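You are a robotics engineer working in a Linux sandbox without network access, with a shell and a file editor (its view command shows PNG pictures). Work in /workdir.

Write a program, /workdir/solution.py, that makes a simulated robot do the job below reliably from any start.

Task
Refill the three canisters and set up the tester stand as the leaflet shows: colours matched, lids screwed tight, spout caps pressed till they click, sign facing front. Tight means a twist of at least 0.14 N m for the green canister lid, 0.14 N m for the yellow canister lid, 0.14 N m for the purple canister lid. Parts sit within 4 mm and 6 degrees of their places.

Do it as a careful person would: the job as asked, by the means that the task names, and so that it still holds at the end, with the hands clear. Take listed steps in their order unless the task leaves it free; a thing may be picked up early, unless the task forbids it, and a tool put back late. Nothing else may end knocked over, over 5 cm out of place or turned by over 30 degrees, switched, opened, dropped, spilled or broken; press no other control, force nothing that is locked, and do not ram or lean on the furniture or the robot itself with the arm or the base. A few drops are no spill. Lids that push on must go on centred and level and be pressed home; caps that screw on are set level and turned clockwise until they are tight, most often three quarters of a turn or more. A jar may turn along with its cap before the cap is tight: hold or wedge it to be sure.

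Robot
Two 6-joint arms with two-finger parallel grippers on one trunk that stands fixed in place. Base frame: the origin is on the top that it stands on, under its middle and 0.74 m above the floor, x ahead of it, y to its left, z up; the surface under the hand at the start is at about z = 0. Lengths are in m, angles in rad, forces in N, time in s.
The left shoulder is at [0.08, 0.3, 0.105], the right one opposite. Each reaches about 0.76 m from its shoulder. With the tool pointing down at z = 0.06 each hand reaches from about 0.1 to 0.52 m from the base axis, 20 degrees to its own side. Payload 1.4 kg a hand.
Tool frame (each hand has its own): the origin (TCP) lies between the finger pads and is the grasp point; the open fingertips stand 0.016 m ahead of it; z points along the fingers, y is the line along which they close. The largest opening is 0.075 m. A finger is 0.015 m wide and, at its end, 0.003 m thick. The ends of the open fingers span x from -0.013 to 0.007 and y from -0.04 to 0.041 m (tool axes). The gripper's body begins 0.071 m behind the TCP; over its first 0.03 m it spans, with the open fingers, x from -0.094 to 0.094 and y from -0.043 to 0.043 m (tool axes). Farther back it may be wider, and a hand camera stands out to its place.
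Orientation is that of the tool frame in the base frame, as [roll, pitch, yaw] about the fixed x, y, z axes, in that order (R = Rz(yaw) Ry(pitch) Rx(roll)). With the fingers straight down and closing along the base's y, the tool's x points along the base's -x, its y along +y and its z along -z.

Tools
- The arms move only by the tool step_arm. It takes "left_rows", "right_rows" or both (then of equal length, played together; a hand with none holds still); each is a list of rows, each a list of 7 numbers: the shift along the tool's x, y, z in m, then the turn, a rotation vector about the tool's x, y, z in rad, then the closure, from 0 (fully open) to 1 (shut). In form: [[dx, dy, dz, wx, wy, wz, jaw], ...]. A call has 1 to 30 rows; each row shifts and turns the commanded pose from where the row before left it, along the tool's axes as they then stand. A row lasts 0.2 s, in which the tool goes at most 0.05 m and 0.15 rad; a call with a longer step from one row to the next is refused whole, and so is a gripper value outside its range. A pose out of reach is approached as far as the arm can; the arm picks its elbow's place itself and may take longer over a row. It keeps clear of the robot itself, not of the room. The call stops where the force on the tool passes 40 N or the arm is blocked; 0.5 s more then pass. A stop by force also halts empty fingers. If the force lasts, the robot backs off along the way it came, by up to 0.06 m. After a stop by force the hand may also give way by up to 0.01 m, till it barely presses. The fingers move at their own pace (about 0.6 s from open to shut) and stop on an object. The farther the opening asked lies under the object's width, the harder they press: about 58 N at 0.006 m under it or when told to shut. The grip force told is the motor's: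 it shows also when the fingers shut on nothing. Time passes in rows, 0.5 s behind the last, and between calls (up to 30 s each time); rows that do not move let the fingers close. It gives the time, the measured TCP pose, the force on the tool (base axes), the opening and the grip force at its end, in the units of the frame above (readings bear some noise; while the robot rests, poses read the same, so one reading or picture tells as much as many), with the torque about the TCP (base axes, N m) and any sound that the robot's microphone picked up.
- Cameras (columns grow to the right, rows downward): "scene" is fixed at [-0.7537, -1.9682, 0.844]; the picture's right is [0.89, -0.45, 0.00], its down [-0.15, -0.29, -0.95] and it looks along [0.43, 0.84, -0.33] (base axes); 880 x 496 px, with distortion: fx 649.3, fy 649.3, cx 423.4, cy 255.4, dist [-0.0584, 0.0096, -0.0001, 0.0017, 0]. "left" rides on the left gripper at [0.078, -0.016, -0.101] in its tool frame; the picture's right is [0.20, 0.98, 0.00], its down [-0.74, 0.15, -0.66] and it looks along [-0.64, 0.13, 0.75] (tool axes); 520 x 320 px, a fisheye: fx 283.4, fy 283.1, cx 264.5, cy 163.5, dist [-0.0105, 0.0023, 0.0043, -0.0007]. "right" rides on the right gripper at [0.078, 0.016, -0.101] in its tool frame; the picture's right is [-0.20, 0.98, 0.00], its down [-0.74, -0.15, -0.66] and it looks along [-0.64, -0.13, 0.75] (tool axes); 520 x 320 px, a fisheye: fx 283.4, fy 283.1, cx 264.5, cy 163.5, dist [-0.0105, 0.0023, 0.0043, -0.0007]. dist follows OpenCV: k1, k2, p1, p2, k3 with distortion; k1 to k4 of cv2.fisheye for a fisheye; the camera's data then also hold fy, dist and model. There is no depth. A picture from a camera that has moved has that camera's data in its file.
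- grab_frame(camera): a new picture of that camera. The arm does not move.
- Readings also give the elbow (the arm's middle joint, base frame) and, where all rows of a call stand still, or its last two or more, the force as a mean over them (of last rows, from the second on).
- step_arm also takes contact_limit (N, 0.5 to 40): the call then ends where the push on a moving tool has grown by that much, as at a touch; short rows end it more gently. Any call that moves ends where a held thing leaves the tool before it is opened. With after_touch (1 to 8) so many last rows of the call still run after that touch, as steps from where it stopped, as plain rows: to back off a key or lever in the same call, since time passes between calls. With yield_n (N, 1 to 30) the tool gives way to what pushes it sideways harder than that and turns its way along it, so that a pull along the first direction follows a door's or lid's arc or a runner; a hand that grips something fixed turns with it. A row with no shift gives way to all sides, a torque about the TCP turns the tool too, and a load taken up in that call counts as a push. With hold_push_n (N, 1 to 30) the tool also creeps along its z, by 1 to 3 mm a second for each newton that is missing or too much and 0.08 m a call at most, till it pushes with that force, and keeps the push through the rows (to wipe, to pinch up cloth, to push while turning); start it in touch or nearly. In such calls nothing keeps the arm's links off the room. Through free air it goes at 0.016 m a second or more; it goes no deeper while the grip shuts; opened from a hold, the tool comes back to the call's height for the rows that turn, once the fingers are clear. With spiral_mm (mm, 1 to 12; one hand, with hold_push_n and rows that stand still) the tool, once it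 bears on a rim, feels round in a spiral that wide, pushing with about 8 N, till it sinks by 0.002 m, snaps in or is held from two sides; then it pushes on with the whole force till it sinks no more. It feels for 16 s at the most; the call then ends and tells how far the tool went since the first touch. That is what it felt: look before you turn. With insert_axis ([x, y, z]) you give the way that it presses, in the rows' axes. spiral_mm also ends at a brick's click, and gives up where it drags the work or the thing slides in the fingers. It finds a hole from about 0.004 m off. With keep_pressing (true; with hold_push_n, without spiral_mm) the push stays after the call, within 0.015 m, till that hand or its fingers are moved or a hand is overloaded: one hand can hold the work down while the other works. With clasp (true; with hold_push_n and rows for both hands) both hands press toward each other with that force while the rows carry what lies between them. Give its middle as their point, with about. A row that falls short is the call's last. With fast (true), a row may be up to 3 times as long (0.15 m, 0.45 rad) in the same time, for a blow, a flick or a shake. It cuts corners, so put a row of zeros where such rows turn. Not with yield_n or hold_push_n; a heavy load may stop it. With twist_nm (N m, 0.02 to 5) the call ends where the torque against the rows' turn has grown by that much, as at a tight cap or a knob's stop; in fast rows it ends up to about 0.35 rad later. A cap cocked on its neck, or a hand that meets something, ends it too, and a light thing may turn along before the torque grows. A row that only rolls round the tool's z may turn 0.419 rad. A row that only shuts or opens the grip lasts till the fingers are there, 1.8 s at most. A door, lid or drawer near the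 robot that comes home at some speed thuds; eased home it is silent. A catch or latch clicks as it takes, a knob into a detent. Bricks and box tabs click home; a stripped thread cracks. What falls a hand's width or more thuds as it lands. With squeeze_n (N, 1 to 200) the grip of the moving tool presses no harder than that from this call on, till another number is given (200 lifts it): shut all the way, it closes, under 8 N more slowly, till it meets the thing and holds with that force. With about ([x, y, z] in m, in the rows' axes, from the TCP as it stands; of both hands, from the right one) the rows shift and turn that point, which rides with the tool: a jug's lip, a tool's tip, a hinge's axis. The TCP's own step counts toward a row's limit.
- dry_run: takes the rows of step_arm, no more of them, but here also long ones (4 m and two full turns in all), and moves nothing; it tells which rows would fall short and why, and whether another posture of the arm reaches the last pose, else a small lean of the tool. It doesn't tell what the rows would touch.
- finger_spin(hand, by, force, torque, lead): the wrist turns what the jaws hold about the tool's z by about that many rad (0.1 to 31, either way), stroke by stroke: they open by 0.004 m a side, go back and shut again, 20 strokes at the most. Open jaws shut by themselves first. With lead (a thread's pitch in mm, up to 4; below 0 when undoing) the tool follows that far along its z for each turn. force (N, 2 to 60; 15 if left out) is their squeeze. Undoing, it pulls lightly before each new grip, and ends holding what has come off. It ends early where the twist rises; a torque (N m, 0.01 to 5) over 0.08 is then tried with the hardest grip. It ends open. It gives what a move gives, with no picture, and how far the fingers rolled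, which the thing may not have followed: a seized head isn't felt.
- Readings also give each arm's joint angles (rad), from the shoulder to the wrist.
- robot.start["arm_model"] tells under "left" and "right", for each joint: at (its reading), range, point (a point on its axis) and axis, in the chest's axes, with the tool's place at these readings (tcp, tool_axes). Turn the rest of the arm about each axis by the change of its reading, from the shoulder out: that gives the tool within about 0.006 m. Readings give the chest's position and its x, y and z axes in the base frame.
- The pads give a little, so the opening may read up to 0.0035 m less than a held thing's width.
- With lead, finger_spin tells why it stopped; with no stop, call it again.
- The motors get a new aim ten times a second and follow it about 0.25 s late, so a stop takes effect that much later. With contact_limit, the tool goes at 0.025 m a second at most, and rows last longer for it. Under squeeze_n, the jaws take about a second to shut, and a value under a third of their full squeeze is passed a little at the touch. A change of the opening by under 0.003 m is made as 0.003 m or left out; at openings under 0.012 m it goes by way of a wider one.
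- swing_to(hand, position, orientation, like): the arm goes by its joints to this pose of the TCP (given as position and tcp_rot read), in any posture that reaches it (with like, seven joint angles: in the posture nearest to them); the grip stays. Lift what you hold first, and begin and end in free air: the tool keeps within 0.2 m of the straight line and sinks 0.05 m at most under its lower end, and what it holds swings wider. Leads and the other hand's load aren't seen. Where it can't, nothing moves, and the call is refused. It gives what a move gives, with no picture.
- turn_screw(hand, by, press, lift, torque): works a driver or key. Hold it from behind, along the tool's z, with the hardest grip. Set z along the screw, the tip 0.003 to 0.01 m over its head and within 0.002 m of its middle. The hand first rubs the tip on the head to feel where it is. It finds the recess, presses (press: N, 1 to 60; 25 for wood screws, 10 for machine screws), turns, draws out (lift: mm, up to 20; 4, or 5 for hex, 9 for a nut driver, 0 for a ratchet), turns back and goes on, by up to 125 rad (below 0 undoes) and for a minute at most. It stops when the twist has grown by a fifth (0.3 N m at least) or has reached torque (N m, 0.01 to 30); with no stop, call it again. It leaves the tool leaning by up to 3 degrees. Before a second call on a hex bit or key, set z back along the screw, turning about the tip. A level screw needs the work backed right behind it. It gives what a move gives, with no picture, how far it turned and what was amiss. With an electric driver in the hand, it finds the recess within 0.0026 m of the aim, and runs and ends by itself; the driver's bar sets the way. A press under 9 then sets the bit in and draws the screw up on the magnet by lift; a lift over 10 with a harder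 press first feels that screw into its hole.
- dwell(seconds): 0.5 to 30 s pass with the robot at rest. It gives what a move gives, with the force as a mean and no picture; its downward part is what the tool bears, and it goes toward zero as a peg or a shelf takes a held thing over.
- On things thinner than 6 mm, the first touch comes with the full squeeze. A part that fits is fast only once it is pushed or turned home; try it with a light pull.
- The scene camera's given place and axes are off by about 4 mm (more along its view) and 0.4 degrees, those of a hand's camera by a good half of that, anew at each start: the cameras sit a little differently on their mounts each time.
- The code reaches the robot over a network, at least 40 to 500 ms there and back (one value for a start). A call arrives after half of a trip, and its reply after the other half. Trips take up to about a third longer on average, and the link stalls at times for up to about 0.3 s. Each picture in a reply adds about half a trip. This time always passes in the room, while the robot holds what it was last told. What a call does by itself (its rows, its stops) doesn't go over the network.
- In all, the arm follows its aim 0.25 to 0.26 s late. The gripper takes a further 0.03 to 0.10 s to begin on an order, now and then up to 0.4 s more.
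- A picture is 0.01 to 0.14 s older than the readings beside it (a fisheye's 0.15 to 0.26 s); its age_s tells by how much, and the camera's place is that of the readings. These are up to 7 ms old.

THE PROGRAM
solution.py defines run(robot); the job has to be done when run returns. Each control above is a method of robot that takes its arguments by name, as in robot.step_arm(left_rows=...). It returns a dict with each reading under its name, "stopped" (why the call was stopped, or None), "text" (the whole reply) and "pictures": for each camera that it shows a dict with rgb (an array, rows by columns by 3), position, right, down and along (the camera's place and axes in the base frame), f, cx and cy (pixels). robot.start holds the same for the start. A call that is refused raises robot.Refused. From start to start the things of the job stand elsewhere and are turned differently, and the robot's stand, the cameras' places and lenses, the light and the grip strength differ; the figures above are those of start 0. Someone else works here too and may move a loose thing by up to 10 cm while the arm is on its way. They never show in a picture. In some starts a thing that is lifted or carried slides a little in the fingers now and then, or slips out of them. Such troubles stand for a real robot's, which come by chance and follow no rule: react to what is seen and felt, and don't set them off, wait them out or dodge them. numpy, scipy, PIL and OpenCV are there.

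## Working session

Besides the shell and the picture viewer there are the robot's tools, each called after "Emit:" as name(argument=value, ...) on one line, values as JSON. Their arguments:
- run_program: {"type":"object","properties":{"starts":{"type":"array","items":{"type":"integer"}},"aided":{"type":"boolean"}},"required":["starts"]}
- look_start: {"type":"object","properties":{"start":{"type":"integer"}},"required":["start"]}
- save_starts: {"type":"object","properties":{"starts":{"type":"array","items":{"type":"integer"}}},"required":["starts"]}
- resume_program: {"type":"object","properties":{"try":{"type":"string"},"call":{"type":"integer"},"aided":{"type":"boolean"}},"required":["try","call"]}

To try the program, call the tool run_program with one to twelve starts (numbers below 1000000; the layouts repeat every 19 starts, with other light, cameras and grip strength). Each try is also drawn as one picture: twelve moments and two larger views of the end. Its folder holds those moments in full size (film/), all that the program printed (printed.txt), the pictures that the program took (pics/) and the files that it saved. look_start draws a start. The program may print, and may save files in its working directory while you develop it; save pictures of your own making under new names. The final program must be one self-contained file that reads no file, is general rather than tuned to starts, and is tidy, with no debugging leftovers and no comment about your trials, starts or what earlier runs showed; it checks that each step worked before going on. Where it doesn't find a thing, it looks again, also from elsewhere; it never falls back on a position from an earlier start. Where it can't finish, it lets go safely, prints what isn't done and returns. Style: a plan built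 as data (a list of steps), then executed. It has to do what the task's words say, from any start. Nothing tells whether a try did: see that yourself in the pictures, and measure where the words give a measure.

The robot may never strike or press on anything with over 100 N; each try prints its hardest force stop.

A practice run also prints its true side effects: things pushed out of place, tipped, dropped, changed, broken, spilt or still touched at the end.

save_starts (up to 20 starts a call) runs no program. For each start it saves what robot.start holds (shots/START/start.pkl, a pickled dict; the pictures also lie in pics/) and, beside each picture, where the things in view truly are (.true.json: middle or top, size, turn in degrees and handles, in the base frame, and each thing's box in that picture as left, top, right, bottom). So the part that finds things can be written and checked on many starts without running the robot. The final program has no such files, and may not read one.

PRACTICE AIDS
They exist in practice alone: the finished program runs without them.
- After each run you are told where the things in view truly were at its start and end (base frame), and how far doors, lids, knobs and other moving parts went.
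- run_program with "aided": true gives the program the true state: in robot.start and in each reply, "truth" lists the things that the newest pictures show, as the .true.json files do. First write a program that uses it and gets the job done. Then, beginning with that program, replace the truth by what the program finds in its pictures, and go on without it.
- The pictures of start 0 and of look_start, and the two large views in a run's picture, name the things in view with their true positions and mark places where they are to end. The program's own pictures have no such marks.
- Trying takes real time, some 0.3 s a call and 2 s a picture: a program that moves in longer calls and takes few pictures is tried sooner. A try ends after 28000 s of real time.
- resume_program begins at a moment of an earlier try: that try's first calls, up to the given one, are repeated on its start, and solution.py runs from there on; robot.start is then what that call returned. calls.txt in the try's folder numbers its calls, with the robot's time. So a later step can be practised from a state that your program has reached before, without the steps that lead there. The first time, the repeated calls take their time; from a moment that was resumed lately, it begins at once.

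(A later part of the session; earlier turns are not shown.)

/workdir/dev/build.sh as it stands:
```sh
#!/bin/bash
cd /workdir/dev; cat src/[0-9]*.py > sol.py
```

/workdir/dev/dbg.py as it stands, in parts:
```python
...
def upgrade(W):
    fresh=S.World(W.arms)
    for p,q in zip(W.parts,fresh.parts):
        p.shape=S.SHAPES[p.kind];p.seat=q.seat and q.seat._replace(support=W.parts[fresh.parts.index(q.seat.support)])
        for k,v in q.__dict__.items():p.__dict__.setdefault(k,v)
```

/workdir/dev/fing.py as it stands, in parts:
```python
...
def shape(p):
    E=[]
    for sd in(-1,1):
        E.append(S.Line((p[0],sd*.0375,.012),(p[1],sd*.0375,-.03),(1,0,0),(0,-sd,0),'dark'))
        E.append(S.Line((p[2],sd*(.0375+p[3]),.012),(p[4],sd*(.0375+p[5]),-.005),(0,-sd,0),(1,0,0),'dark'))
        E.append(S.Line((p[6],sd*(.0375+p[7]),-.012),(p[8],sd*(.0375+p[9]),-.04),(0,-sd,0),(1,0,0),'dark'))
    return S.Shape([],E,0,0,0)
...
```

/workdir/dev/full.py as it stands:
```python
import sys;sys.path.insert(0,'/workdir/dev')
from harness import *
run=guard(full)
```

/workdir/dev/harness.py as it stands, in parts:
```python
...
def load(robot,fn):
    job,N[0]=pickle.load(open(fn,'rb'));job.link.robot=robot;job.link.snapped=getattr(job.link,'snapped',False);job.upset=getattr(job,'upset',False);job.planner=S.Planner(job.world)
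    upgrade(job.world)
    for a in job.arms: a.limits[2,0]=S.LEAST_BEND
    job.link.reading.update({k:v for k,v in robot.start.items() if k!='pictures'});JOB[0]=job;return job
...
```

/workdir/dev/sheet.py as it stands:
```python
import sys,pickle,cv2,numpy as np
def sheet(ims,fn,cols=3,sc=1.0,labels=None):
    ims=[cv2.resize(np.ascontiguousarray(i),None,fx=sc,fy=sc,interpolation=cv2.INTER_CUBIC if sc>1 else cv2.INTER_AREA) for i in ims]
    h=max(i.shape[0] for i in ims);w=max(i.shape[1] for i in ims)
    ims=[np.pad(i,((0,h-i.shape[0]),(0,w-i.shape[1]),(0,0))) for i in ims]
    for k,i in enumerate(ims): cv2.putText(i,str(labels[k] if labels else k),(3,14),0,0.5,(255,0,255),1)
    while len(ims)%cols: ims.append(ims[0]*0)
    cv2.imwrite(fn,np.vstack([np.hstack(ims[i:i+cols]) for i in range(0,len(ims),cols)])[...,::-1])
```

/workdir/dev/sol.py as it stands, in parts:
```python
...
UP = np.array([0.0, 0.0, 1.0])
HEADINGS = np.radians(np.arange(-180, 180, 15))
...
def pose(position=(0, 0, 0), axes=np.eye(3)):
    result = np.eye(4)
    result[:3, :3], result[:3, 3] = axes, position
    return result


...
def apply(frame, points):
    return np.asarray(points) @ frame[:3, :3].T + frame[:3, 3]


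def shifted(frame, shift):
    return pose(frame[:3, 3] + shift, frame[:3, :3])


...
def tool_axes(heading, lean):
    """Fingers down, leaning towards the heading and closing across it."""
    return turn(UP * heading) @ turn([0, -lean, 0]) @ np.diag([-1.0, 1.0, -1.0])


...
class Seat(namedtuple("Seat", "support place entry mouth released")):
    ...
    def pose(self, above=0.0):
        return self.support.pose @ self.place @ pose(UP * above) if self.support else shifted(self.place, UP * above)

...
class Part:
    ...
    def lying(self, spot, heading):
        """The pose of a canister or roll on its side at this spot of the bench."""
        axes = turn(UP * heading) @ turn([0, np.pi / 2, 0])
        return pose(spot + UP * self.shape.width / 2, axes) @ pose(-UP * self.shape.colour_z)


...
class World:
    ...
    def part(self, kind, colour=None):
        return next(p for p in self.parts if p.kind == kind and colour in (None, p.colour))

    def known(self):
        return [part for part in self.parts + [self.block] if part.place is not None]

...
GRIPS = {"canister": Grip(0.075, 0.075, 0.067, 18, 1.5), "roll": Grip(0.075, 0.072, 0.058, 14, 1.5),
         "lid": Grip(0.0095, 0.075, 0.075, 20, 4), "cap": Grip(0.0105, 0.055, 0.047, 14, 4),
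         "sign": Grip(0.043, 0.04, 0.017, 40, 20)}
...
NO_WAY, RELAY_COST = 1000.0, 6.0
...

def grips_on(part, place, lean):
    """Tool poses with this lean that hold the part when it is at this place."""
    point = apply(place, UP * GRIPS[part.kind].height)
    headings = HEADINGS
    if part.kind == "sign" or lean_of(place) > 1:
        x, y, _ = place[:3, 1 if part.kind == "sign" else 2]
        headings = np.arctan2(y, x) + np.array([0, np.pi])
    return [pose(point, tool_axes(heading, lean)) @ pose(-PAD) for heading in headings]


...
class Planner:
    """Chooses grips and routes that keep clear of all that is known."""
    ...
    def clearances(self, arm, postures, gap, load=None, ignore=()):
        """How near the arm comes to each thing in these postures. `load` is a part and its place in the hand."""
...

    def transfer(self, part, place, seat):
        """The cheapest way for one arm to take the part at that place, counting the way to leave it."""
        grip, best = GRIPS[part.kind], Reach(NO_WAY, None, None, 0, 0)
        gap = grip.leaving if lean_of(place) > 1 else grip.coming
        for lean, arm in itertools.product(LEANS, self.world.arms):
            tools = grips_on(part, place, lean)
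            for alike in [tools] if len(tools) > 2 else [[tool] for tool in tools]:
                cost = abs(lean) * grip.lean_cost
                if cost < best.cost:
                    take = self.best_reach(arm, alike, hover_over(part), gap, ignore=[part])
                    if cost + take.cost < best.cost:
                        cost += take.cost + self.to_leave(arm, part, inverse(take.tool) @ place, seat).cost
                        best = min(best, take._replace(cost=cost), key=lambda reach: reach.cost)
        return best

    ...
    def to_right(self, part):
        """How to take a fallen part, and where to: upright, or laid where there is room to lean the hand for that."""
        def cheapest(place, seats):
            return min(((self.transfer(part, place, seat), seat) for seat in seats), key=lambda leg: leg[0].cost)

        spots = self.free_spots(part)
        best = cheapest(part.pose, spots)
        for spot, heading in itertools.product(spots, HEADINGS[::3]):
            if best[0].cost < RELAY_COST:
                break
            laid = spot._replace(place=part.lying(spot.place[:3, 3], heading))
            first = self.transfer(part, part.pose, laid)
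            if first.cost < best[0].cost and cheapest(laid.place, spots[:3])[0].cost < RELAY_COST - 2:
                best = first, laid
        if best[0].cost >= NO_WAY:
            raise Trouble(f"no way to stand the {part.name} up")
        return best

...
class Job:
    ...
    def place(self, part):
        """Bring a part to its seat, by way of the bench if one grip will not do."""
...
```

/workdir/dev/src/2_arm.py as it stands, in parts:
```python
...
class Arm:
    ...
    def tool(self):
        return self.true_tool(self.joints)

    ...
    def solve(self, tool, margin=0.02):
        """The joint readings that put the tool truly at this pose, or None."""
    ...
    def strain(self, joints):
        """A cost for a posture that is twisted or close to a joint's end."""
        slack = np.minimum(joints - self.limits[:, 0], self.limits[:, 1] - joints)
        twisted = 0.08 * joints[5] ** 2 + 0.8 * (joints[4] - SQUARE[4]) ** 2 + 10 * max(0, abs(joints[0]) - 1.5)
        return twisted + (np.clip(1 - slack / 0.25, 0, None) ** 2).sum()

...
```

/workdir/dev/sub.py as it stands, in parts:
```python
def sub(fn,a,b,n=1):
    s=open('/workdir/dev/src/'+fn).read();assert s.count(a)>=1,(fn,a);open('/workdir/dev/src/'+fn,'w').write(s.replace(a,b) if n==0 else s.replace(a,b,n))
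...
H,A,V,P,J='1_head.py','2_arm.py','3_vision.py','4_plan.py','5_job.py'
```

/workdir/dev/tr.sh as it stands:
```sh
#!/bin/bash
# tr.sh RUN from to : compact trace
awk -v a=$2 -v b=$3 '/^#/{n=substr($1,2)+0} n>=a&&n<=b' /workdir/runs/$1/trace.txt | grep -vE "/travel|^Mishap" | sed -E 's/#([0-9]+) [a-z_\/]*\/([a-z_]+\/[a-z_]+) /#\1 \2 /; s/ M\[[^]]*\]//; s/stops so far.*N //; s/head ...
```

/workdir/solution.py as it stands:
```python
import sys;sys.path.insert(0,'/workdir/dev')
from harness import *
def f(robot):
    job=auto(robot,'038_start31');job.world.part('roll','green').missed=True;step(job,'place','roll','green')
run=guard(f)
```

```bash
cd /workdir/runs; for r in 026_start30 038_start31 038_start34 038_start36; do echo "=== $r"; grep -B5 -E "TROUBLE.*(left the tool|has slipped)" $r/trace.txt | cut -c1-250; done
```

```text
=== 026_start30
#95 lace/take/grip/set_gap 1 {'squeeze_n': 18} l p[451.1 195.1 76. ] F[ 0. -1. 0.] M[0.01, 0.07, 0.04] g52.2/14.3 
#96 ttempt/place/take/move 2 l p[450.9 195. 123.6] F[-0. -0. -2.] M[-0.02, -0.04, -0.02] g52.6/0.1 
#97 look l d0.4/0.04 [gcan yrol] held[-4.8 0.  4.3] true[0.45, 0.197, 0.052] tilt5
   REFIT purple canister False
#98 ace/put_down/go/travel 17 l p[449. 194.6 132.1] F[ 3. 0. -0.] M[0.01, 0.03, -0.01] g0.7/0.2 stopped in row 1 (left hand): the held thing left the tool; the commanded pose is now the measured one
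!! TROUBLE the left arm was stopped in row 1 (left hand): the held thing left the tool; the commanded pose is now the measured one
--
#172 ace/take/approach/move 2 r p[ 452.3 -195.3  85.3] F[ 1. -0. 1.] M[-0.07, 0.06, -0.01] g72.0/0.1 
#173 ke/approach/steer/move 1 r p[ 450.7 -195.2  80.7] F[ 0. -1. 2.] M[-0.05, 0.04, 0.02] g72.0/0.1 
#174 look r d0.5/0.04 [prol] true[0.443, -0.192, 0.051] tilt0
#175 lace/take/grip/set_gap 1 {'squeeze_n': 14} r p[ 451.1 -193.6  78.8] F[-1. -1. 2.] M[0.04, 0.0, 0.0] g43.2/16.6 
#176 ttempt/place/take/move 2 r p[ 451. -194.2 133.4] F[-0. 1. -0.] M[-0.03, -0.03, 0.01] g33.8/0.1 stopped in row 2 (right hand): the held thing left the tool; the commanded pose is now the measured one
!! TROUBLE the right arm was stopped in row 2 (right hand): the held thing left the tool; the commanded pose is now the measured one
=== 038_start31
#112 ke/approach/steer/move 1 r p[ 406.7 -239.4  81.9] F[4. 0. 0.] M[0.0, 0.01, 0.04] g71.8/0.1 
#113 lace/take/grip/set_gap 1 {'squeeze_n': 14} r p[ 406.6 -238.8  81.9] F[1. 0. 0.] M[0.01, 0.0, -0.01] g43.3/16.7 
#114 ttempt/place/take/move 2 r p[ 406.9 -239.9 139. ] F[-1. 0. -3.] M[0.03, -0.02, -0.04] g43.3/17.3 
#115 look r d1.3/0.35 [pcan grol yrol] held[-1.2 -0.5 6.7] true[0.424, -0.231, 0.107] tilt1
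#116 ace/put_down/go/travel 17 r p[321. -15.7 249.4] F[-2. -3. -2.] M[0.01, -0.01, 0.06] g14.8/0.2 heard: thud stopped in row 14 (right hand): the held thing left the tool; the commanded pose is now the measured one
!! TROUBLE the right arm was stopped in row 14 (right hand): the held thing left the tool; the commanded pose is now the measured one
=== 038_start34
#139 ace/take/approach/move 2 l p[143.7 162.8 86.5] F[ 0. -2. 2.] M[0.03, 0.05, -0.01] g72.0/0.0 
#140 ke/approach/steer/move 1 l p[146.4 162.3 81.5] F[ 0. -2. 1.] M[0.07, 0.0, -0.01] g72.0/0.0 
#141 look l d0.8/0.38 [ sta glid ylid plid ycan grol prol rsig] true[0.161, 0.16, 0.051] tilt0
#142 lace/take/grip/set_gap 1 {'squeeze_n': 14} l p[145.7 162.4 81.3] F[-1. 0. 1.] M[0.04, 0.0, 0.02] g42.9/13.8 
#143 ttempt/place/take/move 2 l p[144.4 164.1 138.4] F[-0. -0. 0.] M[-0.04, 0.0, 0.04] g25.5/0.1 stopped in row 2 (left hand): the held thing left the tool; the commanded pose is now the measured one
!! TROUBLE the left arm was stopped in row 2 (left hand): the held thing left the tool; the commanded pose is now the measured one
--
#153 ace/take/approach/move 2 l p[142.6 169.7 87.4] F[ 1. -2. 2.] M[0.02, 0.07, -0.05] g72.0/0.1 
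#154 ke/approach/steer/move 1 l p[144.7 166.3 82.3] F[-0. -0. 2.] M[0.02, 0.06, -0.05] g72.0/0.0 
#155 look l d0.7/0.17 [ sta glid plid ycan grol ycap rsig] true[0.159, 0.167, 0.051] tilt0
#156 lace/take/grip/set_gap 1 {'squeeze_n': 14} l p[144.4 166.7 81.9] F[1. 1. 2.] M[0.06, 0.0, -0.02] g43.1/16.0 
#157 ttempt/place/take/move 2 l p[143.9 168.1 137.9] F[2. 0. 0.] M[0.0, 0.02, -0.05] g35.3/0.1 stopped in row 2 (left hand): the held thing left the tool; the commanded pose is now the measured one
!! TROUBLE the left arm was stopped in row 2 (left hand): the held thing left the tool; the commanded pose is now the measured one
=== 038_start36
#323 ace/take/approach/move 2 l p[278.1 218.  20.1] F[-1. -0. 2.] M[-0.01, 0.08, 0.04] g75.1/0.1 
#324 ke/approach/steer/move 1 l p[276.9 218.7 17.3] F[-0. 0. 1.] M[0.03, 0.05, -0.01] g75.1/0.1 
#325 look l d0.3/0.03 [ sta plid] true[0.276, 0.227, 0.012] tilt0
#326 lace/take/grip/set_gap 1 {'squeeze_n': 20} l p[276.9 218.4 16.3] F[-1. 0. 2.] M[0.02, -0.02, -0.01] g60.9/16.3 
#327 ttempt/place/take/move 2 l p[273.8 221.2 58.2] F[ 2. -1. -1.] M[0.02, -0.03, 0.05] g61.2/0.1 
!! TROUBLE the purple lid has slipped
--
#504 ace/take/approach/move 2 r p[ 180.2 -411.9  22.8] F[-0. -0. 1.] M[0.04, 0.02, -0.02] g55.1/0.1 
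#505 ke/approach/steer/move 1 r p[ 179. -408.9  17.6] F[-1. 2. 1.] M[0.0, 0.04, -0.02] g55.1/0.0 
#506 look r d0.2/0.06 [pcap] true[0.194, -0.405, 0.007] tilt0
#507 lace/take/grip/set_gap 1 {'squeeze_n': 14} r p[ 177.5 -407.7  16.5] F[ 1. -1. 2.] M[-0.02, 0.06, -0.02] g32.3/15.6 
#508 ttempt/place/take/move 1 r p[ 176.5 -406.1  49.6] F[ 0. 0. -1.] M[-0.06, -0.01, 0.03] g32.3/0.0 
!! TROUBLE the purple cap has slipped
```

```bash
cd /workdir/dev; cat > t10.py <<'EOF'
from dbg import *
import glob
j=pickle.load(open(sorted(glob.glob('/workdir/runs/039_start31/ck*.pkl'))[-1],'rb'))[0];W=j.world;upgrade(W);P=S.Planner(W);p=W.part('roll','green')
print('stand',W.stand.position,'roll',p.position,p.pose[:3,2])
names=['bench','wall','ahead','pole','own']+[q.name for q in W.known() if q is not p for _ in q.shape.solids]
for h in (.02,.04,.06,.075):
 for dev in (0,-.4,.4):
  for lean in S.LEANS:
   for a in W.arms:
    x,y,_=p.pose[:3,2]
    for k,hd in enumerate(np.arctan2(y,x)+np.array([0,np.pi])+dev):
        t=S.pose(S.apply(p.pose,S.UP*h),S.tool_axes(hd,lean))@S.pose(-S.PAD)
        q=[a.solve(S.shifted(t,S.UP*hh),.07) for hh in (0,.03,.06)]
        if any(x is None for x in q): continue
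        r=P.clearances(a,q,.058,ignore=[p,*W.arms])
        if r.min()>-.004: print(h,dev,round(np.degrees(lean)),a.side,k,round(a.strain(q[0]),1),{n:round(float(v),3) for n,v in zip(names,r) if v<.008})
EOF
python3 t10.py; ls ../runs/039_start31 ../runs/039_start31/film
```

```text
stand [ 0.3233 -0.0763 -0.0006] roll [ 0.3729 -0.0819  0.0215] [ 0.9947  0.0986 -0.0303]
0.02 0 0 right 0 0.0 {'ahead': 0.005}
0.02 0 10 right 0 0.0 {'yellow canister': 0.002}
0.02 0 20 right 0 0.0 {'yellow canister': 0.004}
0.02 -0.4 0 right 0 0.1 {'ahead': -0.0}
0.02 -0.4 10 right 0 0.1 {}
0.02 -0.4 20 left 0 0.0 {'yellow canister': 0.004}
0.02 -0.4 20 right 0 0.1 {'yellow canister': 0.004}
0.02 0.4 0 right 0 0.0 {'ahead': -0.004}
0.02 0.4 10 right 0 0.0 {}
0.02 0.4 20 right 0 0.0 {'yellow canister': -0.0}
0.04 0 10 right 0 0.0 {'ahead': 0.005, 'yellow canister': -0.002}
0.04 -0.4 10 right 0 0.1 {'ahead': -0.003, 'green canister': 0.007, 'yellow canister': 0.007}
0.04 -0.4 20 right 0 0.1 {'green canister': 0.002}
0.04 -0.4 30 right 0 0.2 {'green canister': 0.006, 'yellow canister': -0.001}
0.04 0.4 20 right 0 0.0 {'yellow canister': 0.005}
0.06 0.4 30 right 0 0.0 {'yellow canister': 0.005, 'purple canister': 0.003}
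0.06 0.4 38 right 0 0.0 {'yellow canister': 0.002, 'purple canister': 0.002}
0.075 0.4 38 right 0 0.0 {'bench': 0.008, 'ahead': 0.004, 'yellow canister': 0.005, 'purple canister': -0.001}
../runs/039_start31:
calls.txt
ck0436.pkl
ck0443.pkl
film
film.png
klog.pkl
log.pkl
ov
pics
printed.txt
snap
solution.py
trace.txt

../runs/039_start31/film:
00_0s.png
01_42s.png
02_82s.png
03_118s.png
04_166s.png
05_240s.png
06_389s.png
07_549s.png
08_731s.png
09_864s.png
10_1009s.png
11_1127s.png
```

```bash
cd /workdir/dev; cat sub.py; cat > e5.py <<'EOF'
from sub import *
sub(P,'''def grips_on(part, place, lean):
    """Tool poses with this lean that hold the part when it is at this place."""
    point = apply(place, UP * GRIPS[part.kind].height)
''','''def grips_on(part, place, lean, lower=0.0):
    """Tool poses with this lean that hold the part when it is at this place, so much nearer its base than usual."""
    point = apply(place, UP * (GRIPS[part.kind].height - lower))
''')
sub(P,'''    def transfer(self, part, place, seat):''','''    def transfer(self, part, place, seat, lower=0.0):''')
sub(P,'''            tools = grips_on(part, place, lean)
            for alike''','''            tools = grips_on(part, place, lean, lower)
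            for alike''')
sub(P,'''        for spot, heading in itertools.product(spots, HEADINGS[::3]):
            if best[0].cost < RELAY_COST:
                break
            laid = spot._replace(place=part.lying(spot.place[:3, 3], heading))
            first = self.transfer(part, part.pose, laid)
''','''        for spot, heading, lower in itertools.product(spots, HEADINGS[::3], (0.03, 0, 0.055)):
            if best[0].cost < RELAY_COST:
                break
            laid = spot._replace(place=part.lying(spot.place[:3, 3], heading))
            first = self.transfer(part, part.pose, laid, lower)
''')
EOF
python3 e5.py && ./build.sh && cat > t10.py <<'EOF'
from dbg import *
import glob,time
j=pickle.load(open(sorted(glob.glob('/workdir/runs/039_start31/ck*.pkl'))[-1],'rb'))[0];W=j.world;upgrade(W);P=S.Planner(W);p=W.part('roll','green')
t=time.time();r,s=P.to_right(p);print(time.time()-t,r.cost,r.arm.side,r.tool.round(3),s.place.round(3))
EOF
python3 t10.py; cat t7.py
```

```text
def sub(fn,a,b,n=1):
    s=open('/workdir/dev/src/'+fn).read();assert s.count(a)>=1,(fn,a);open('/workdir/dev/src/'+fn,'w').write(s.replace(a,b) if n==0 else s.replace(a,b,n))
def between(fn,a,b,new):
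    s=open('/workdir/dev/src/'+fn).read();i=s.index(a);j=s.index(b,i) if b else len(s);open('/workdir/dev/src/'+fn,'w').write(s[:i]+new+s[j:])
H,A,V,P,J='1_head.py','2_arm.py','3_vision.py','4_plan.py','5_job.py'
2.1614582538604736 2.795891453048106 right [[-0.995 -0.099  0.     0.392]
 [-0.099  0.995  0.    -0.08 ]
 [ 0.     0.    -1.     0.029]
 [ 0.     0.     0.     1.   ]] [[ 0.     0.707  0.707  0.105]
 [-0.     0.707 -0.707  0.035]
 [-1.     0.     0.     0.022]
 [ 0.     0.     0.     1.   ]]
from tplan import *
rng=np.random.default_rng(int(sys.argv[1]))
def plan(J,p):
    P=J.planner;out=[];t0=time.time()
    try:
        for _ in range(6):
            if p.support: break
            for a in J.arms:setq(J,a,S.TUCKED+[-.1,0,0,0,0,0])
            r,seat=P.to_right(p) if p.fallen else P.first_leg(p,p.seat);a=r.arm;held=S.inverse(r.tool)@p.pose
            l=P.to_leave(a,p,held,seat);q=a.solve(S.shifted(r.tool,S.UP*r.hover));n1=len(P.route(a,q));setq(J,a,q)
            p.place,p.holder,a.load=held,a,p
            q=a.solve(S.shifted(l.tool,S.UP*l.hover));n2=len(P.route(a,q))
            p.place,p.holder,a.load,p.support=l.tool@held,None,None,seat.support
            out.append(f"{a.side[0]} {hl(r.tool)}>{hl(l.tool)} c{r.cost:.1f} "+('seat' if seat.support else 'LAID' if p.fallen else 'up'))
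    except S.Trouble as e: out.append('FAIL '+str(e))
    return ' | '.join(out)+f' t{time.time()-t0:.0f}'
for k in range(int(sys.argv[2])):
    s=int(rng.integers(19));J=make(s);W=J.world;kind=('roll','canister')[k%2];c=S.COLOURS[rng.integers(3)];p=W.part(kind,c)
    for q in W.parts:
        if q.kind=='canister' and (kind=='roll' or S.COLOURS.index(q.colour)<S.COLOURS.index(c)): q.place,q.support=q.seat.pose(),q.seat.support
    a,b=p.position,p.seat.pose()[:3,3]*[1,1,0]
    while True:
        spot=a+(b-a)*rng.random()+rng.normal(0,.06,3)*[1,1,0];pl=p.lying(spot,rng.uniform(-3.14,3.14))
        pts=S.apply(pl,np.vstack([S.surface_points(x) for x in p.shape.solids]))
        if min(S.distance_to(x,S.apply(S.inverse(o.pose),pts)).min() for o in W.known() if o is not p for x in o.shape.solids)>0 and min(J.planner.room(np.c_[pts,0*pts[:,0]])[1:])>-0.01 and spot[0]>.05: break
    p.place=pl;print(s,p.name,spot[:2].round(2),pl[:2,2].round(1),plan(J,p),flush=True)
```

Emit:
run_program(starts=[])

```text
refused: 1 to 12 whole numbers below 1000000
```

Emit:
resume_program(try="038_start31", call=436, aided=true)

```text
start 31: the program ran to its end; ended at 1235 s after 75 calls; force stops 0; side effects: none; picture: runs/040_start31/film.png
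truly, at the start (base frame, m): green wipes canister middle [0.514, 0.208, 0.05], turned -106.0 degrees; green banded wipes roll middle [0.426, -0.232, 0.051], turned -23.0 degrees; yellow wipes canister middle [0.482, 0.325, 0.05], turned -16.0 degrees; yellow banded wipes roll middle [0.504, -0.48, 0.051], turned -25.0 degrees; purple wipes canister middle [0.423, 0.177, 0.05], turned 20.0 degrees; purple banded wipes roll middle [0.09, -0.101, 0.051], turned 166.0 degrees; tester sign middle [0.19, -0.12, 0.028], turned -119.0 degrees; green canister lid middle [0.181, 0.33, 0.012], turned -179.0 degrees; green spout cap middle [0.318, -0.249, 0.007], turned -148.0 degrees; yellow canister lid middle [0.182, 0.134, 0.012], turned -55.0 degrees; yellow spout cap middle [0.183, -0.221, 0.007], turned 90.0 degrees; purple canister lid middle [0.321, 0.151, 0.012], turned -129.0 degrees; purple spout cap middle [0.128, -0.498, 0.007], turned -91.0 degrees; tester stand leaflet middle [0.571, -0.131, 0.133], turned -90.0 degrees; slotted block middle [0.19, -0.12, 0.008], turned -119.0 degrees; black end cap middle [0.315, -0.625, 0.009], turned -98.0 degrees
truly, at the end (base frame, m): green wipes canister middle [0.337, 0.025, 0.056], turned -136.0 degrees; green banded wipes roll middle [0.336, 0.025, 0.061], turned 62.0 degrees; yellow wipes canister middle [0.335, -0.069, 0.056], turned -63.0 degrees; yellow banded wipes roll middle [0.504, -0.48, 0.051], turned -25.0 degrees; purple wipes canister middle [0.336, -0.166, 0.056], turned -26.0 degrees; purple banded wipes roll middle [0.09, -0.101, 0.051], turned 166.0 degrees; tester sign middle [0.186, -0.123, 0.028], turned -119.0 degrees; green canister lid middle [0.181, 0.33, 0.012], turned -179.0 degrees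; green spout cap middle [0.318, -0.249, 0.007], turned -148.0 degrees; yellow canister lid middle [0.182, 0.134, 0.012], turned -55.0 degrees; yellow spout cap middle [0.183, -0.221, 0.007], turned 90.0 degrees; purple canister lid middle [0.321, 0.151, 0.012], turned -129.0 degrees; purple spout cap middle [0.128, -0.498, 0.007], turned -91.0 degrees; slotted block middle [0.189, -0.121, 0.008], turned -119.0 degrees; tester stand leaflet middle [0.574, -0.132, 0.133], turned -90.0 degrees
ok 511 []
```

View /workdir/runs/040_start31/film.png

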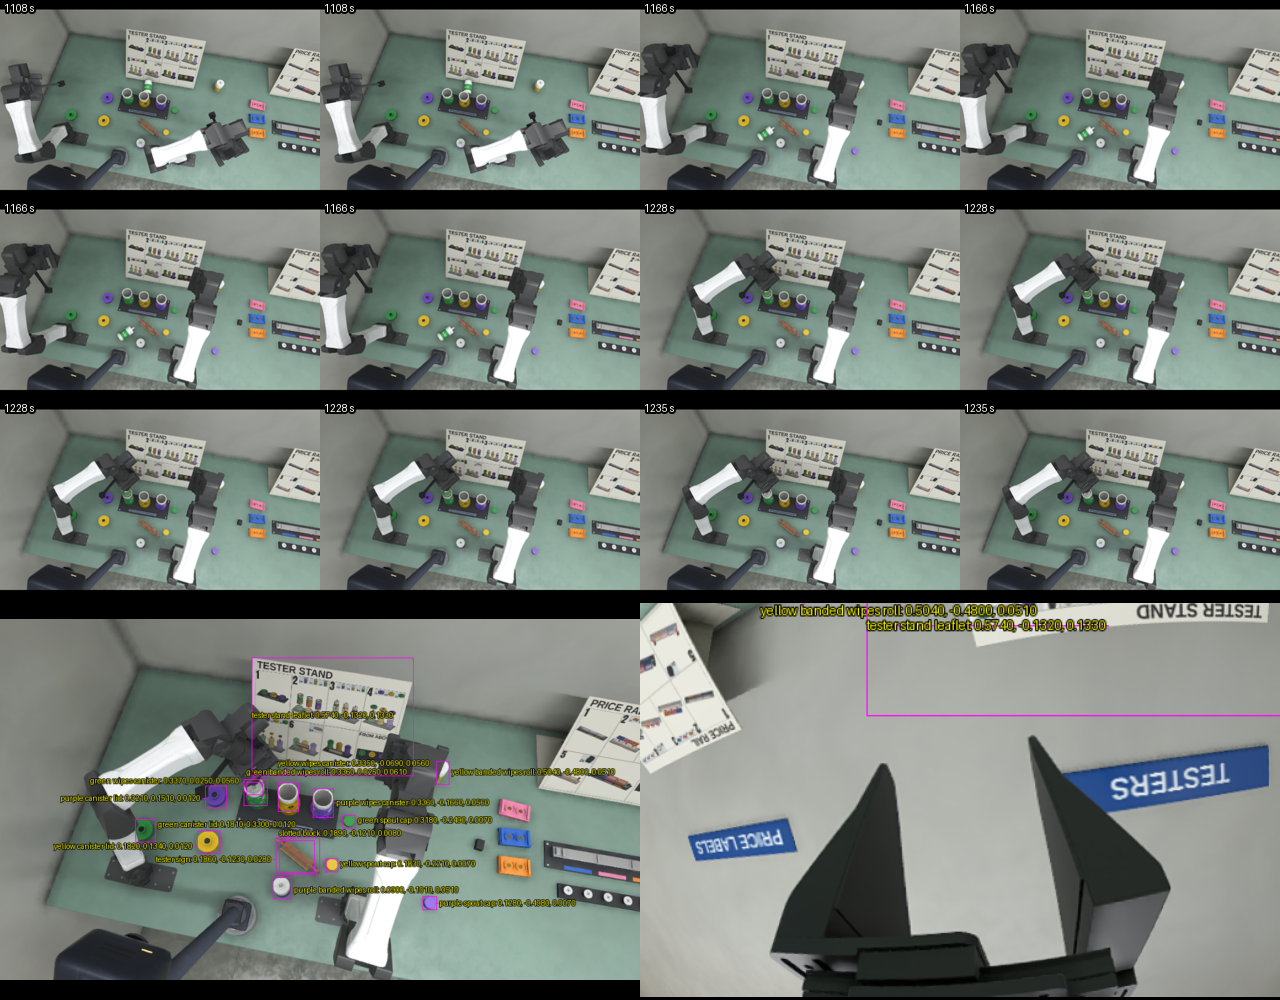

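```bash
cd /workdir/dev; ./tr.sh 040_start31 436 520 190; python3 - <<'EOF'
import pickle
L=pickle.load(open('/workdir/runs/038_start31/log.pkl','rb'));last={}
for l in L:
    for t in l[3].get('truth',[]):
        if t['name'] in('tester sign','tester stand leaflet','slotted block'):
            if last.get(t['name'])!=t['centre']: print(l[0],l[1],t['name'],t['centre']);last[t['name']]=t['centre']
EOF
```

```text
#437 attempt/recover dwell {'seconds': 0.5} l p[224.3 385.4 274.9] F[ 1. -1. 1.] g66.5/0.0 
#437 attempt/recover dwell {'seconds': 0.5} r p[ 103.3 -470.5 268.1] F[ 0. -0. 0.] g74.9/0.0 
#440 look r d0.8/0.15 [ sta ylid plid gcan ycan pcan gcap ycap rsig grol] true[0.436, -0.07, 0.022] tilt90
#442 look r d2.0/0.36 [ sta gcan ycan pcan grol] true[0.436, -0.07, 0.022] tilt90
#443 approach/move 2 r p[393.1 -81.8 33.9] F[1. 1. 0.] g59.7/0.2 
#444 steer/move 1 r p[391.3 -81.3 30. ] F[1. 0. 1.] g59.7/0.1 
#445 look r d1.4/0.17 [ycan] true[0.436, -0.07, 0.022] tilt90
#446 grip/set_gap 1 {'squeeze_n': 14} r p[390.5 -83.5 27.4] F[-1. -1. -0.] g42.9/16.0 
#447 rise/move 2 r p[390.6 -84.  83.7] F[-6. -3. -2.] g42.9/15.5 
#448 look r d1.1/0.11 [ sta gcan ycan pcan grol] held[-56.8  0.8  5.7] true[0.436, -0.072, 0.079] tilt90
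#451 look r d2.2/0.43 [ sta ylid grol prol] held[-56.9  0.7  5.7] true[0.157, 0.004, 0.053] tilt89
#452 steer/move 1 r p[118.5 21.1 50.2] F[ 1. -0. 1.] g42.9/15.7 
#453 steer/move 1 r p[118.5 21.1 50.2] F[ 0. 0. -0.] g42.9/15.5 
#454 look r d0.5/0.10 [ sta ylid grol prol] held[-56.9  0.7  5.7] true[0.151, -0.001, 0.045] tilt89
#455 steer/move 1 r p[119.  22.4 48.8] F[ 1. 1. -0.] g42.9/15.6 
#456 insert/move 1 {'contact_limit': 10} r p[120.6 26.2 28. ] F[1. 0. 3.] g42.9/14.5 
#457 look r d0.7/0.09 [ sta ylid grol prol] held[-57.  0.6  5.8] true[0.152, 0.004, 0.022] tilt90
#458 let_go/set_gap 1 r p[119.4 26.4 27. ] F[-1. -1. 1.] g58.1/0.0 
#459 look r d0.5/0.11 [ sta ylid grol prol] true[0.154, 0.005, 0.022] tilt90
#460 rise/move 2 r p[119.4 22.9 77.9] F[ 0. 1. -1.] g58.1/0.1 
#461 look r d1.2/0.10 [ sta ylid prol rsig] true[0.139, -0.01, 0.022] tilt90
#464 look l d0.2/0.14 [ sta plid gcan ycan pcan prol gcap]
#467 look r d3.2/0.14 [ sta ylid plid ycan pcan rsig]
#470 look r d0.7/0.20 [ sta ylid plid gcan ycan pcan prol gcap grol] true[0.139, -0.01, 0.022] tilt90
#472 look r d0.5/0.10 [ sta plid gcan grol prol rsig] true[0.139, -0.01, 0.022] tilt90
#473 approach/move 2 r p[147.8 -32.3 33.8] F[1. 0. 1.] g58.1/0.0 
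#474 steer/move 1 r p[145.6 -30.7 30.7] F[0. 0. 5.] g58.1/0.2 
#475 look r d0.6/0.11 [ sta grol prol] true[0.139, -0.01, 0.022] tilt90
#476 grip/set_gap 1 {'squeeze_n': 14} r p[146. -29.  31.4] F[0. 0. 5.] g43.3/16.0 
#477 rise/move 2 r p[144.1 -34.2 80.2] F[-0. -1. -2.] g43.3/15.9 
#478 look r d0.4/0.16 [ sta grol prol] held[-3.5 -0.5 8.9] true[0.137, -0.015, 0.07] tilt89
#480 look r d0.6/0.17 [grol] held[-3.5 -0.6 8.8] true[0.468, 0.247, 0.062] tilt3
#481 steer/move 1 r p[463.7 234.3 97.7] F[-2. -3. 0.] g43.3/15.9 
#482 steer/move 1 r p[466.3 232.1 98. ] F[-3. -3. -2.] g43.3/16.2 
#483 look r d0.0/0.00 [grol] held[-3.5 -0.6 8.8] true[0.479, 0.252, 0.072] tilt0
#484 steer/move 1 r p[467. 232.4 96.6] F[-2. -2. -1.] g43.3/16.2 
#485 steer/move 1 r p[465.9 232.2 97.4] F[-1. -1. -0.] g43.3/16.0 
#486 insert/move 1 {'contact_limit': 10} r p[464.2 232.  77.5] F[2. 2. 1.] g43.3/16.2 
#487 look r d0.0/0.00 [grol] held[-3.5 -0.7 8.7] true[0.477, 0.251, 0.051] tilt1
#488 let_go/set_gap 1 r p[465.2 233.1 79.9] F[0. 1. 2.] g58.5/0.0 
#489 look r d0.5/0.06 [grol] true[0.477, 0.251, 0.051] tilt0
#490 rise/move 2 r p[466. 232.7 121.2] F[-1. -1. -1.] g58.5/0.0 
#491 look r d2.4/0.35 [grol] true[0.477, 0.251, 0.051] tilt0
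#494 look l d0.7/0.16 [grol] true[0.477, 0.251, 0.051] tilt0
#495 approach/move 2 l p[468.3 241.3 91.4] F[2. 0. 2.] g71.4/0.1 
#496 steer/move 1 l p[466.4 241.  84. ] F[2. 1. 2.] g71.4/0.0 
#497 look l d0.4/0.03 [grol] true[0.477, 0.251, 0.051] tilt0
#498 grip/set_gap 1 {'squeeze_n': 14} l p[466.6 241.1 83.9] F[0. 0. 3.] g43.3/10.2 
#499 rise/move 2 l p[462.7 241.6 136.5] F[-6. 2. -4.] g43.3/9.6 
#500 look l d0.2/0.01 [grol] held[-0.8 0.1 7.4] true[0.472, 0.252, 0.103] tilt1
#502 look l d2.0/0.40 [ sta gcan ycan pcan grol gcap ycap rsig] seat[ 0.1  5. 107.5] tilt[ 0.4 -0.8] held[-0.8 0.2 7.4] true[0.339, 0.028, 0.168] tilt1
#503 steer/move 1 l p[324.5 20.5 193.2] F[ 4. -4. 2.] g43.3/10.4 
#504 steer/move 1 l p[323.9 20.8 191.9] F[ 3. -4. 3.] g43.3/9.8 
#505 look l d0.8/0.20 [ sta gcan ycan pcan grol gcap ycap rsig] seat[-0.1 -0.8 99.3] tilt[0.4 0.1] held[-0.8 0.2 7.4] true[0.336, 0.024, 0.16] tilt1
#506 insert/move 2 {'contact_limit': 10} l p[321.5 20.5 126.8] F[ 2. -2. 0.] g43.3/9.7 
#507 look l d0.5/0.12 [ sta gcan ycan pcan gcap ycap rsig] seat[-1.5 -0.4 35. ] tilt[0.1 0.1] held[-0.8 0.2 7.4] true[0.335, 0.025, 0.096] tilt1
#508 let_go/set_gap 1 l p[322.6 21.5 128.2] F[ 2. -3. 1.] g58.1/0.1 
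#509 look l d0.9/0.14 [ sta gcan ycan pcan gcap ycap rsig] seat[ 0. -0. 0.] tilt[-0. 0.] true[0.336, 0.025, 0.061] tilt0
#510 rise/move 2 l p[320.3 23. 193.1] F[-4. 3. -4.] g58.1/0.1 
#511 look l d0.4/0.18 [ sta gcan ycan pcan gcap ycap rsig] seat[ 0.1 -0. -0. ] tilt[-0. -0.] true[0.336, 0.025, 0.061] tilt0
1 step_arm tester sign [0.19, -0.12, 0.028]
1 step_arm tester stand leaflet [0.571, -0.131, 0.133]
1 step_arm slotted block [0.19, -0.12, 0.008]
116 step_arm tester stand leaflet [0.574, -0.132, 0.133]
```

```bash
cd /workdir; cp dev/full.py solution.py
```

```text
(no output)
```

Emit:
run_program(starts=[32,33], aided=true)

```text
start 32: the program ran to its end; ended at 402 s after 291 calls; force stops 0; side effects: none; picture: runs/041_start32/film.png
truly, at the start (base frame, m): green wipes canister middle [0.462, 0.223, 0.05], turned -102.0 degrees; green banded wipes roll middle [0.438, -0.188, 0.051], turned 77.0 degrees; yellow wipes canister middle [0.523, 0.312, 0.05], turned -48.0 degrees; yellow banded wipes roll middle [0.444, -0.027, 0.051], turned 95.0 degrees; purple wipes canister middle [0.415, 0.126, 0.05], turned -91.0 degrees; purple banded wipes roll middle [0.163, -0.202, 0.051], turned -144.0 degrees; tester sign middle [0.163, -0.07, 0.028], turned -99.0 degrees; green canister lid middle [0.164, 0.283, 0.012], turned -77.0 degrees; green spout cap middle [0.265, -0.27, 0.007], turned -13.0 degrees; yellow canister lid middle [0.328, 0.153, 0.012], turned -8.0 degrees; yellow spout cap middle [0.395, -0.419, 0.007], turned 69.0 degrees; purple canister lid middle [0.183, 0.12, 0.012], turned -82.0 degrees; purple spout cap middle [0.249, -0.437, 0.007], turned 50.0 degrees; tester stand leaflet middle [0.606, -0.142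, 0.133], turned -94.0 degrees; slotted block middle [0.163, -0.07, 0.008], turned -99.0 degrees; black end cap middle [0.315, -0.625, 0.009], turned -98.0 degrees
truly, at the end (base frame, m): green wipes canister middle [0.336, 0.026, 0.056], turned 62.0 degrees; green banded wipes roll middle [0.336, 0.026, 0.061], turned -43.0 degrees; yellow wipes canister middle [0.336, -0.071, 0.056], turned -93.0 degrees; yellow banded wipes roll middle [0.335, -0.072, 0.061], turned 108.0 degrees; purple wipes canister middle [0.336, -0.165, 0.056], turned -121.0 degrees; purple banded wipes roll middle [0.336, -0.164, 0.061], turned -129.0 degrees; tester sign middle [0.163, -0.07, 0.028], turned -99.0 degrees; green canister lid middle [0.336, 0.026, 0.104], turned 89.0 degrees; green spout cap middle [0.265, -0.27, 0.007], turned -13.0 degrees; yellow canister lid middle [0.328, 0.153, 0.012], turned -8.0 degrees; yellow spout cap middle [0.395, -0.419, 0.007], turned 69.0 degrees; purple canister lid middle [0.183, 0.12, 0.012], turned -82.0 degrees; purple spout cap middle [0.249, -0.437, 0.007], turned 50.0 degrees; slotted block middle [0.163, -0.07, 0.008], turned -99.0 degrees; tester stand leaflet middle [0.606, -0.142, 0.133], turned -94.0 degrees
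                    ^^^^^^^^^^^^^^^^^^^^^^^^^^^^^^^^^
RuntimeError: step failed
 291 ['139:l; the commanded pose is now the measured one', '148:the yellow roll is not where it was', '284:no way to bring the yellow lid to its place', '287:no way to bring the yellow lid to its place', '289:no way to bring the yellow lid to its place', '291:no way to bring the yellow lid to its place']

start 33: the program ran to its end; ended at 830 s after 634 calls; force stops 0; side effects: none; picture: runs/041_start33/film.png
truly, at the start (base frame, m): green wipes canister middle [0.371, 0.333, 0.05], turned -87.0 degrees; green banded wipes roll middle [0.161, -0.31, 0.051], turned -163.0 degrees; yellow wipes canister middle [0.425, 0.418, 0.05], turned 154.0 degrees; yellow banded wipes roll middle [0.345, -0.289, 0.051], turned 80.0 degrees; purple wipes canister middle [0.42, 0.247, 0.05], turned -3.0 degrees; purple banded wipes roll middle [0.512, -0.256, 0.051], turned 73.0 degrees; tester sign middle [0.195, 0.106, 0.028], turned -91.0 degrees; green canister lid middle [0.246, 0.424, 0.012], turned -58.0 degrees; green spout cap middle [0.213, -0.119, 0.007], turned -92.0 degrees; yellow canister lid middle [0.268, 0.246, 0.012], turned -70.0 degrees; yellow spout cap middle [0.197, -0.238, 0.007], turned -9.0 degrees; purple canister lid middle [0.285, 0.335, 0.012], turned -90.0 degrees; purple spout cap middle [0.32, -0.38, 0.007], turned -5.0 degrees; tester stand leaflet middle [0.587, 0.115, 0.133], turned -84.0 degrees; black end cap middle [0.315, -0.525, 0.009], turned -98.0 degrees; slotted block middle [0.195, 0.106, 0.008], turned -91.0 degrees
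truly, at the end (base frame, m): green wipes canister middle [0.336, 0.126, 0.056], turned 50.0 degrees; yellow wipes canister middle [0.337, 0.03, 0.056], turned -83.0 degrees; purple wipes canister middle [0.336, -0.065, 0.056], turned 135.0 degrees; tester sign middle [0.27, 0.031, 0.029], turned -90.0 degrees; green canister lid middle [0.336, 0.126, 0.104], turned -98.0 degrees; green spout cap middle [0.336, 0.126, 0.117], turned -63.0 degrees; yellow canister lid middle [0.337, 0.03, 0.104], turned 24.0 degrees; yellow spout cap middle [0.337, 0.03, 0.117], turned 59.0 degrees; purple canister lid middle [0.336, -0.065, 0.104], turned 17.0 degrees; purple spout cap middle [0.336, -0.065, 0.117], turned 150.0 degrees; black end cap middle [0.315, -0.525, 0.009], turned -98.0 degrees
ok 634 []
```

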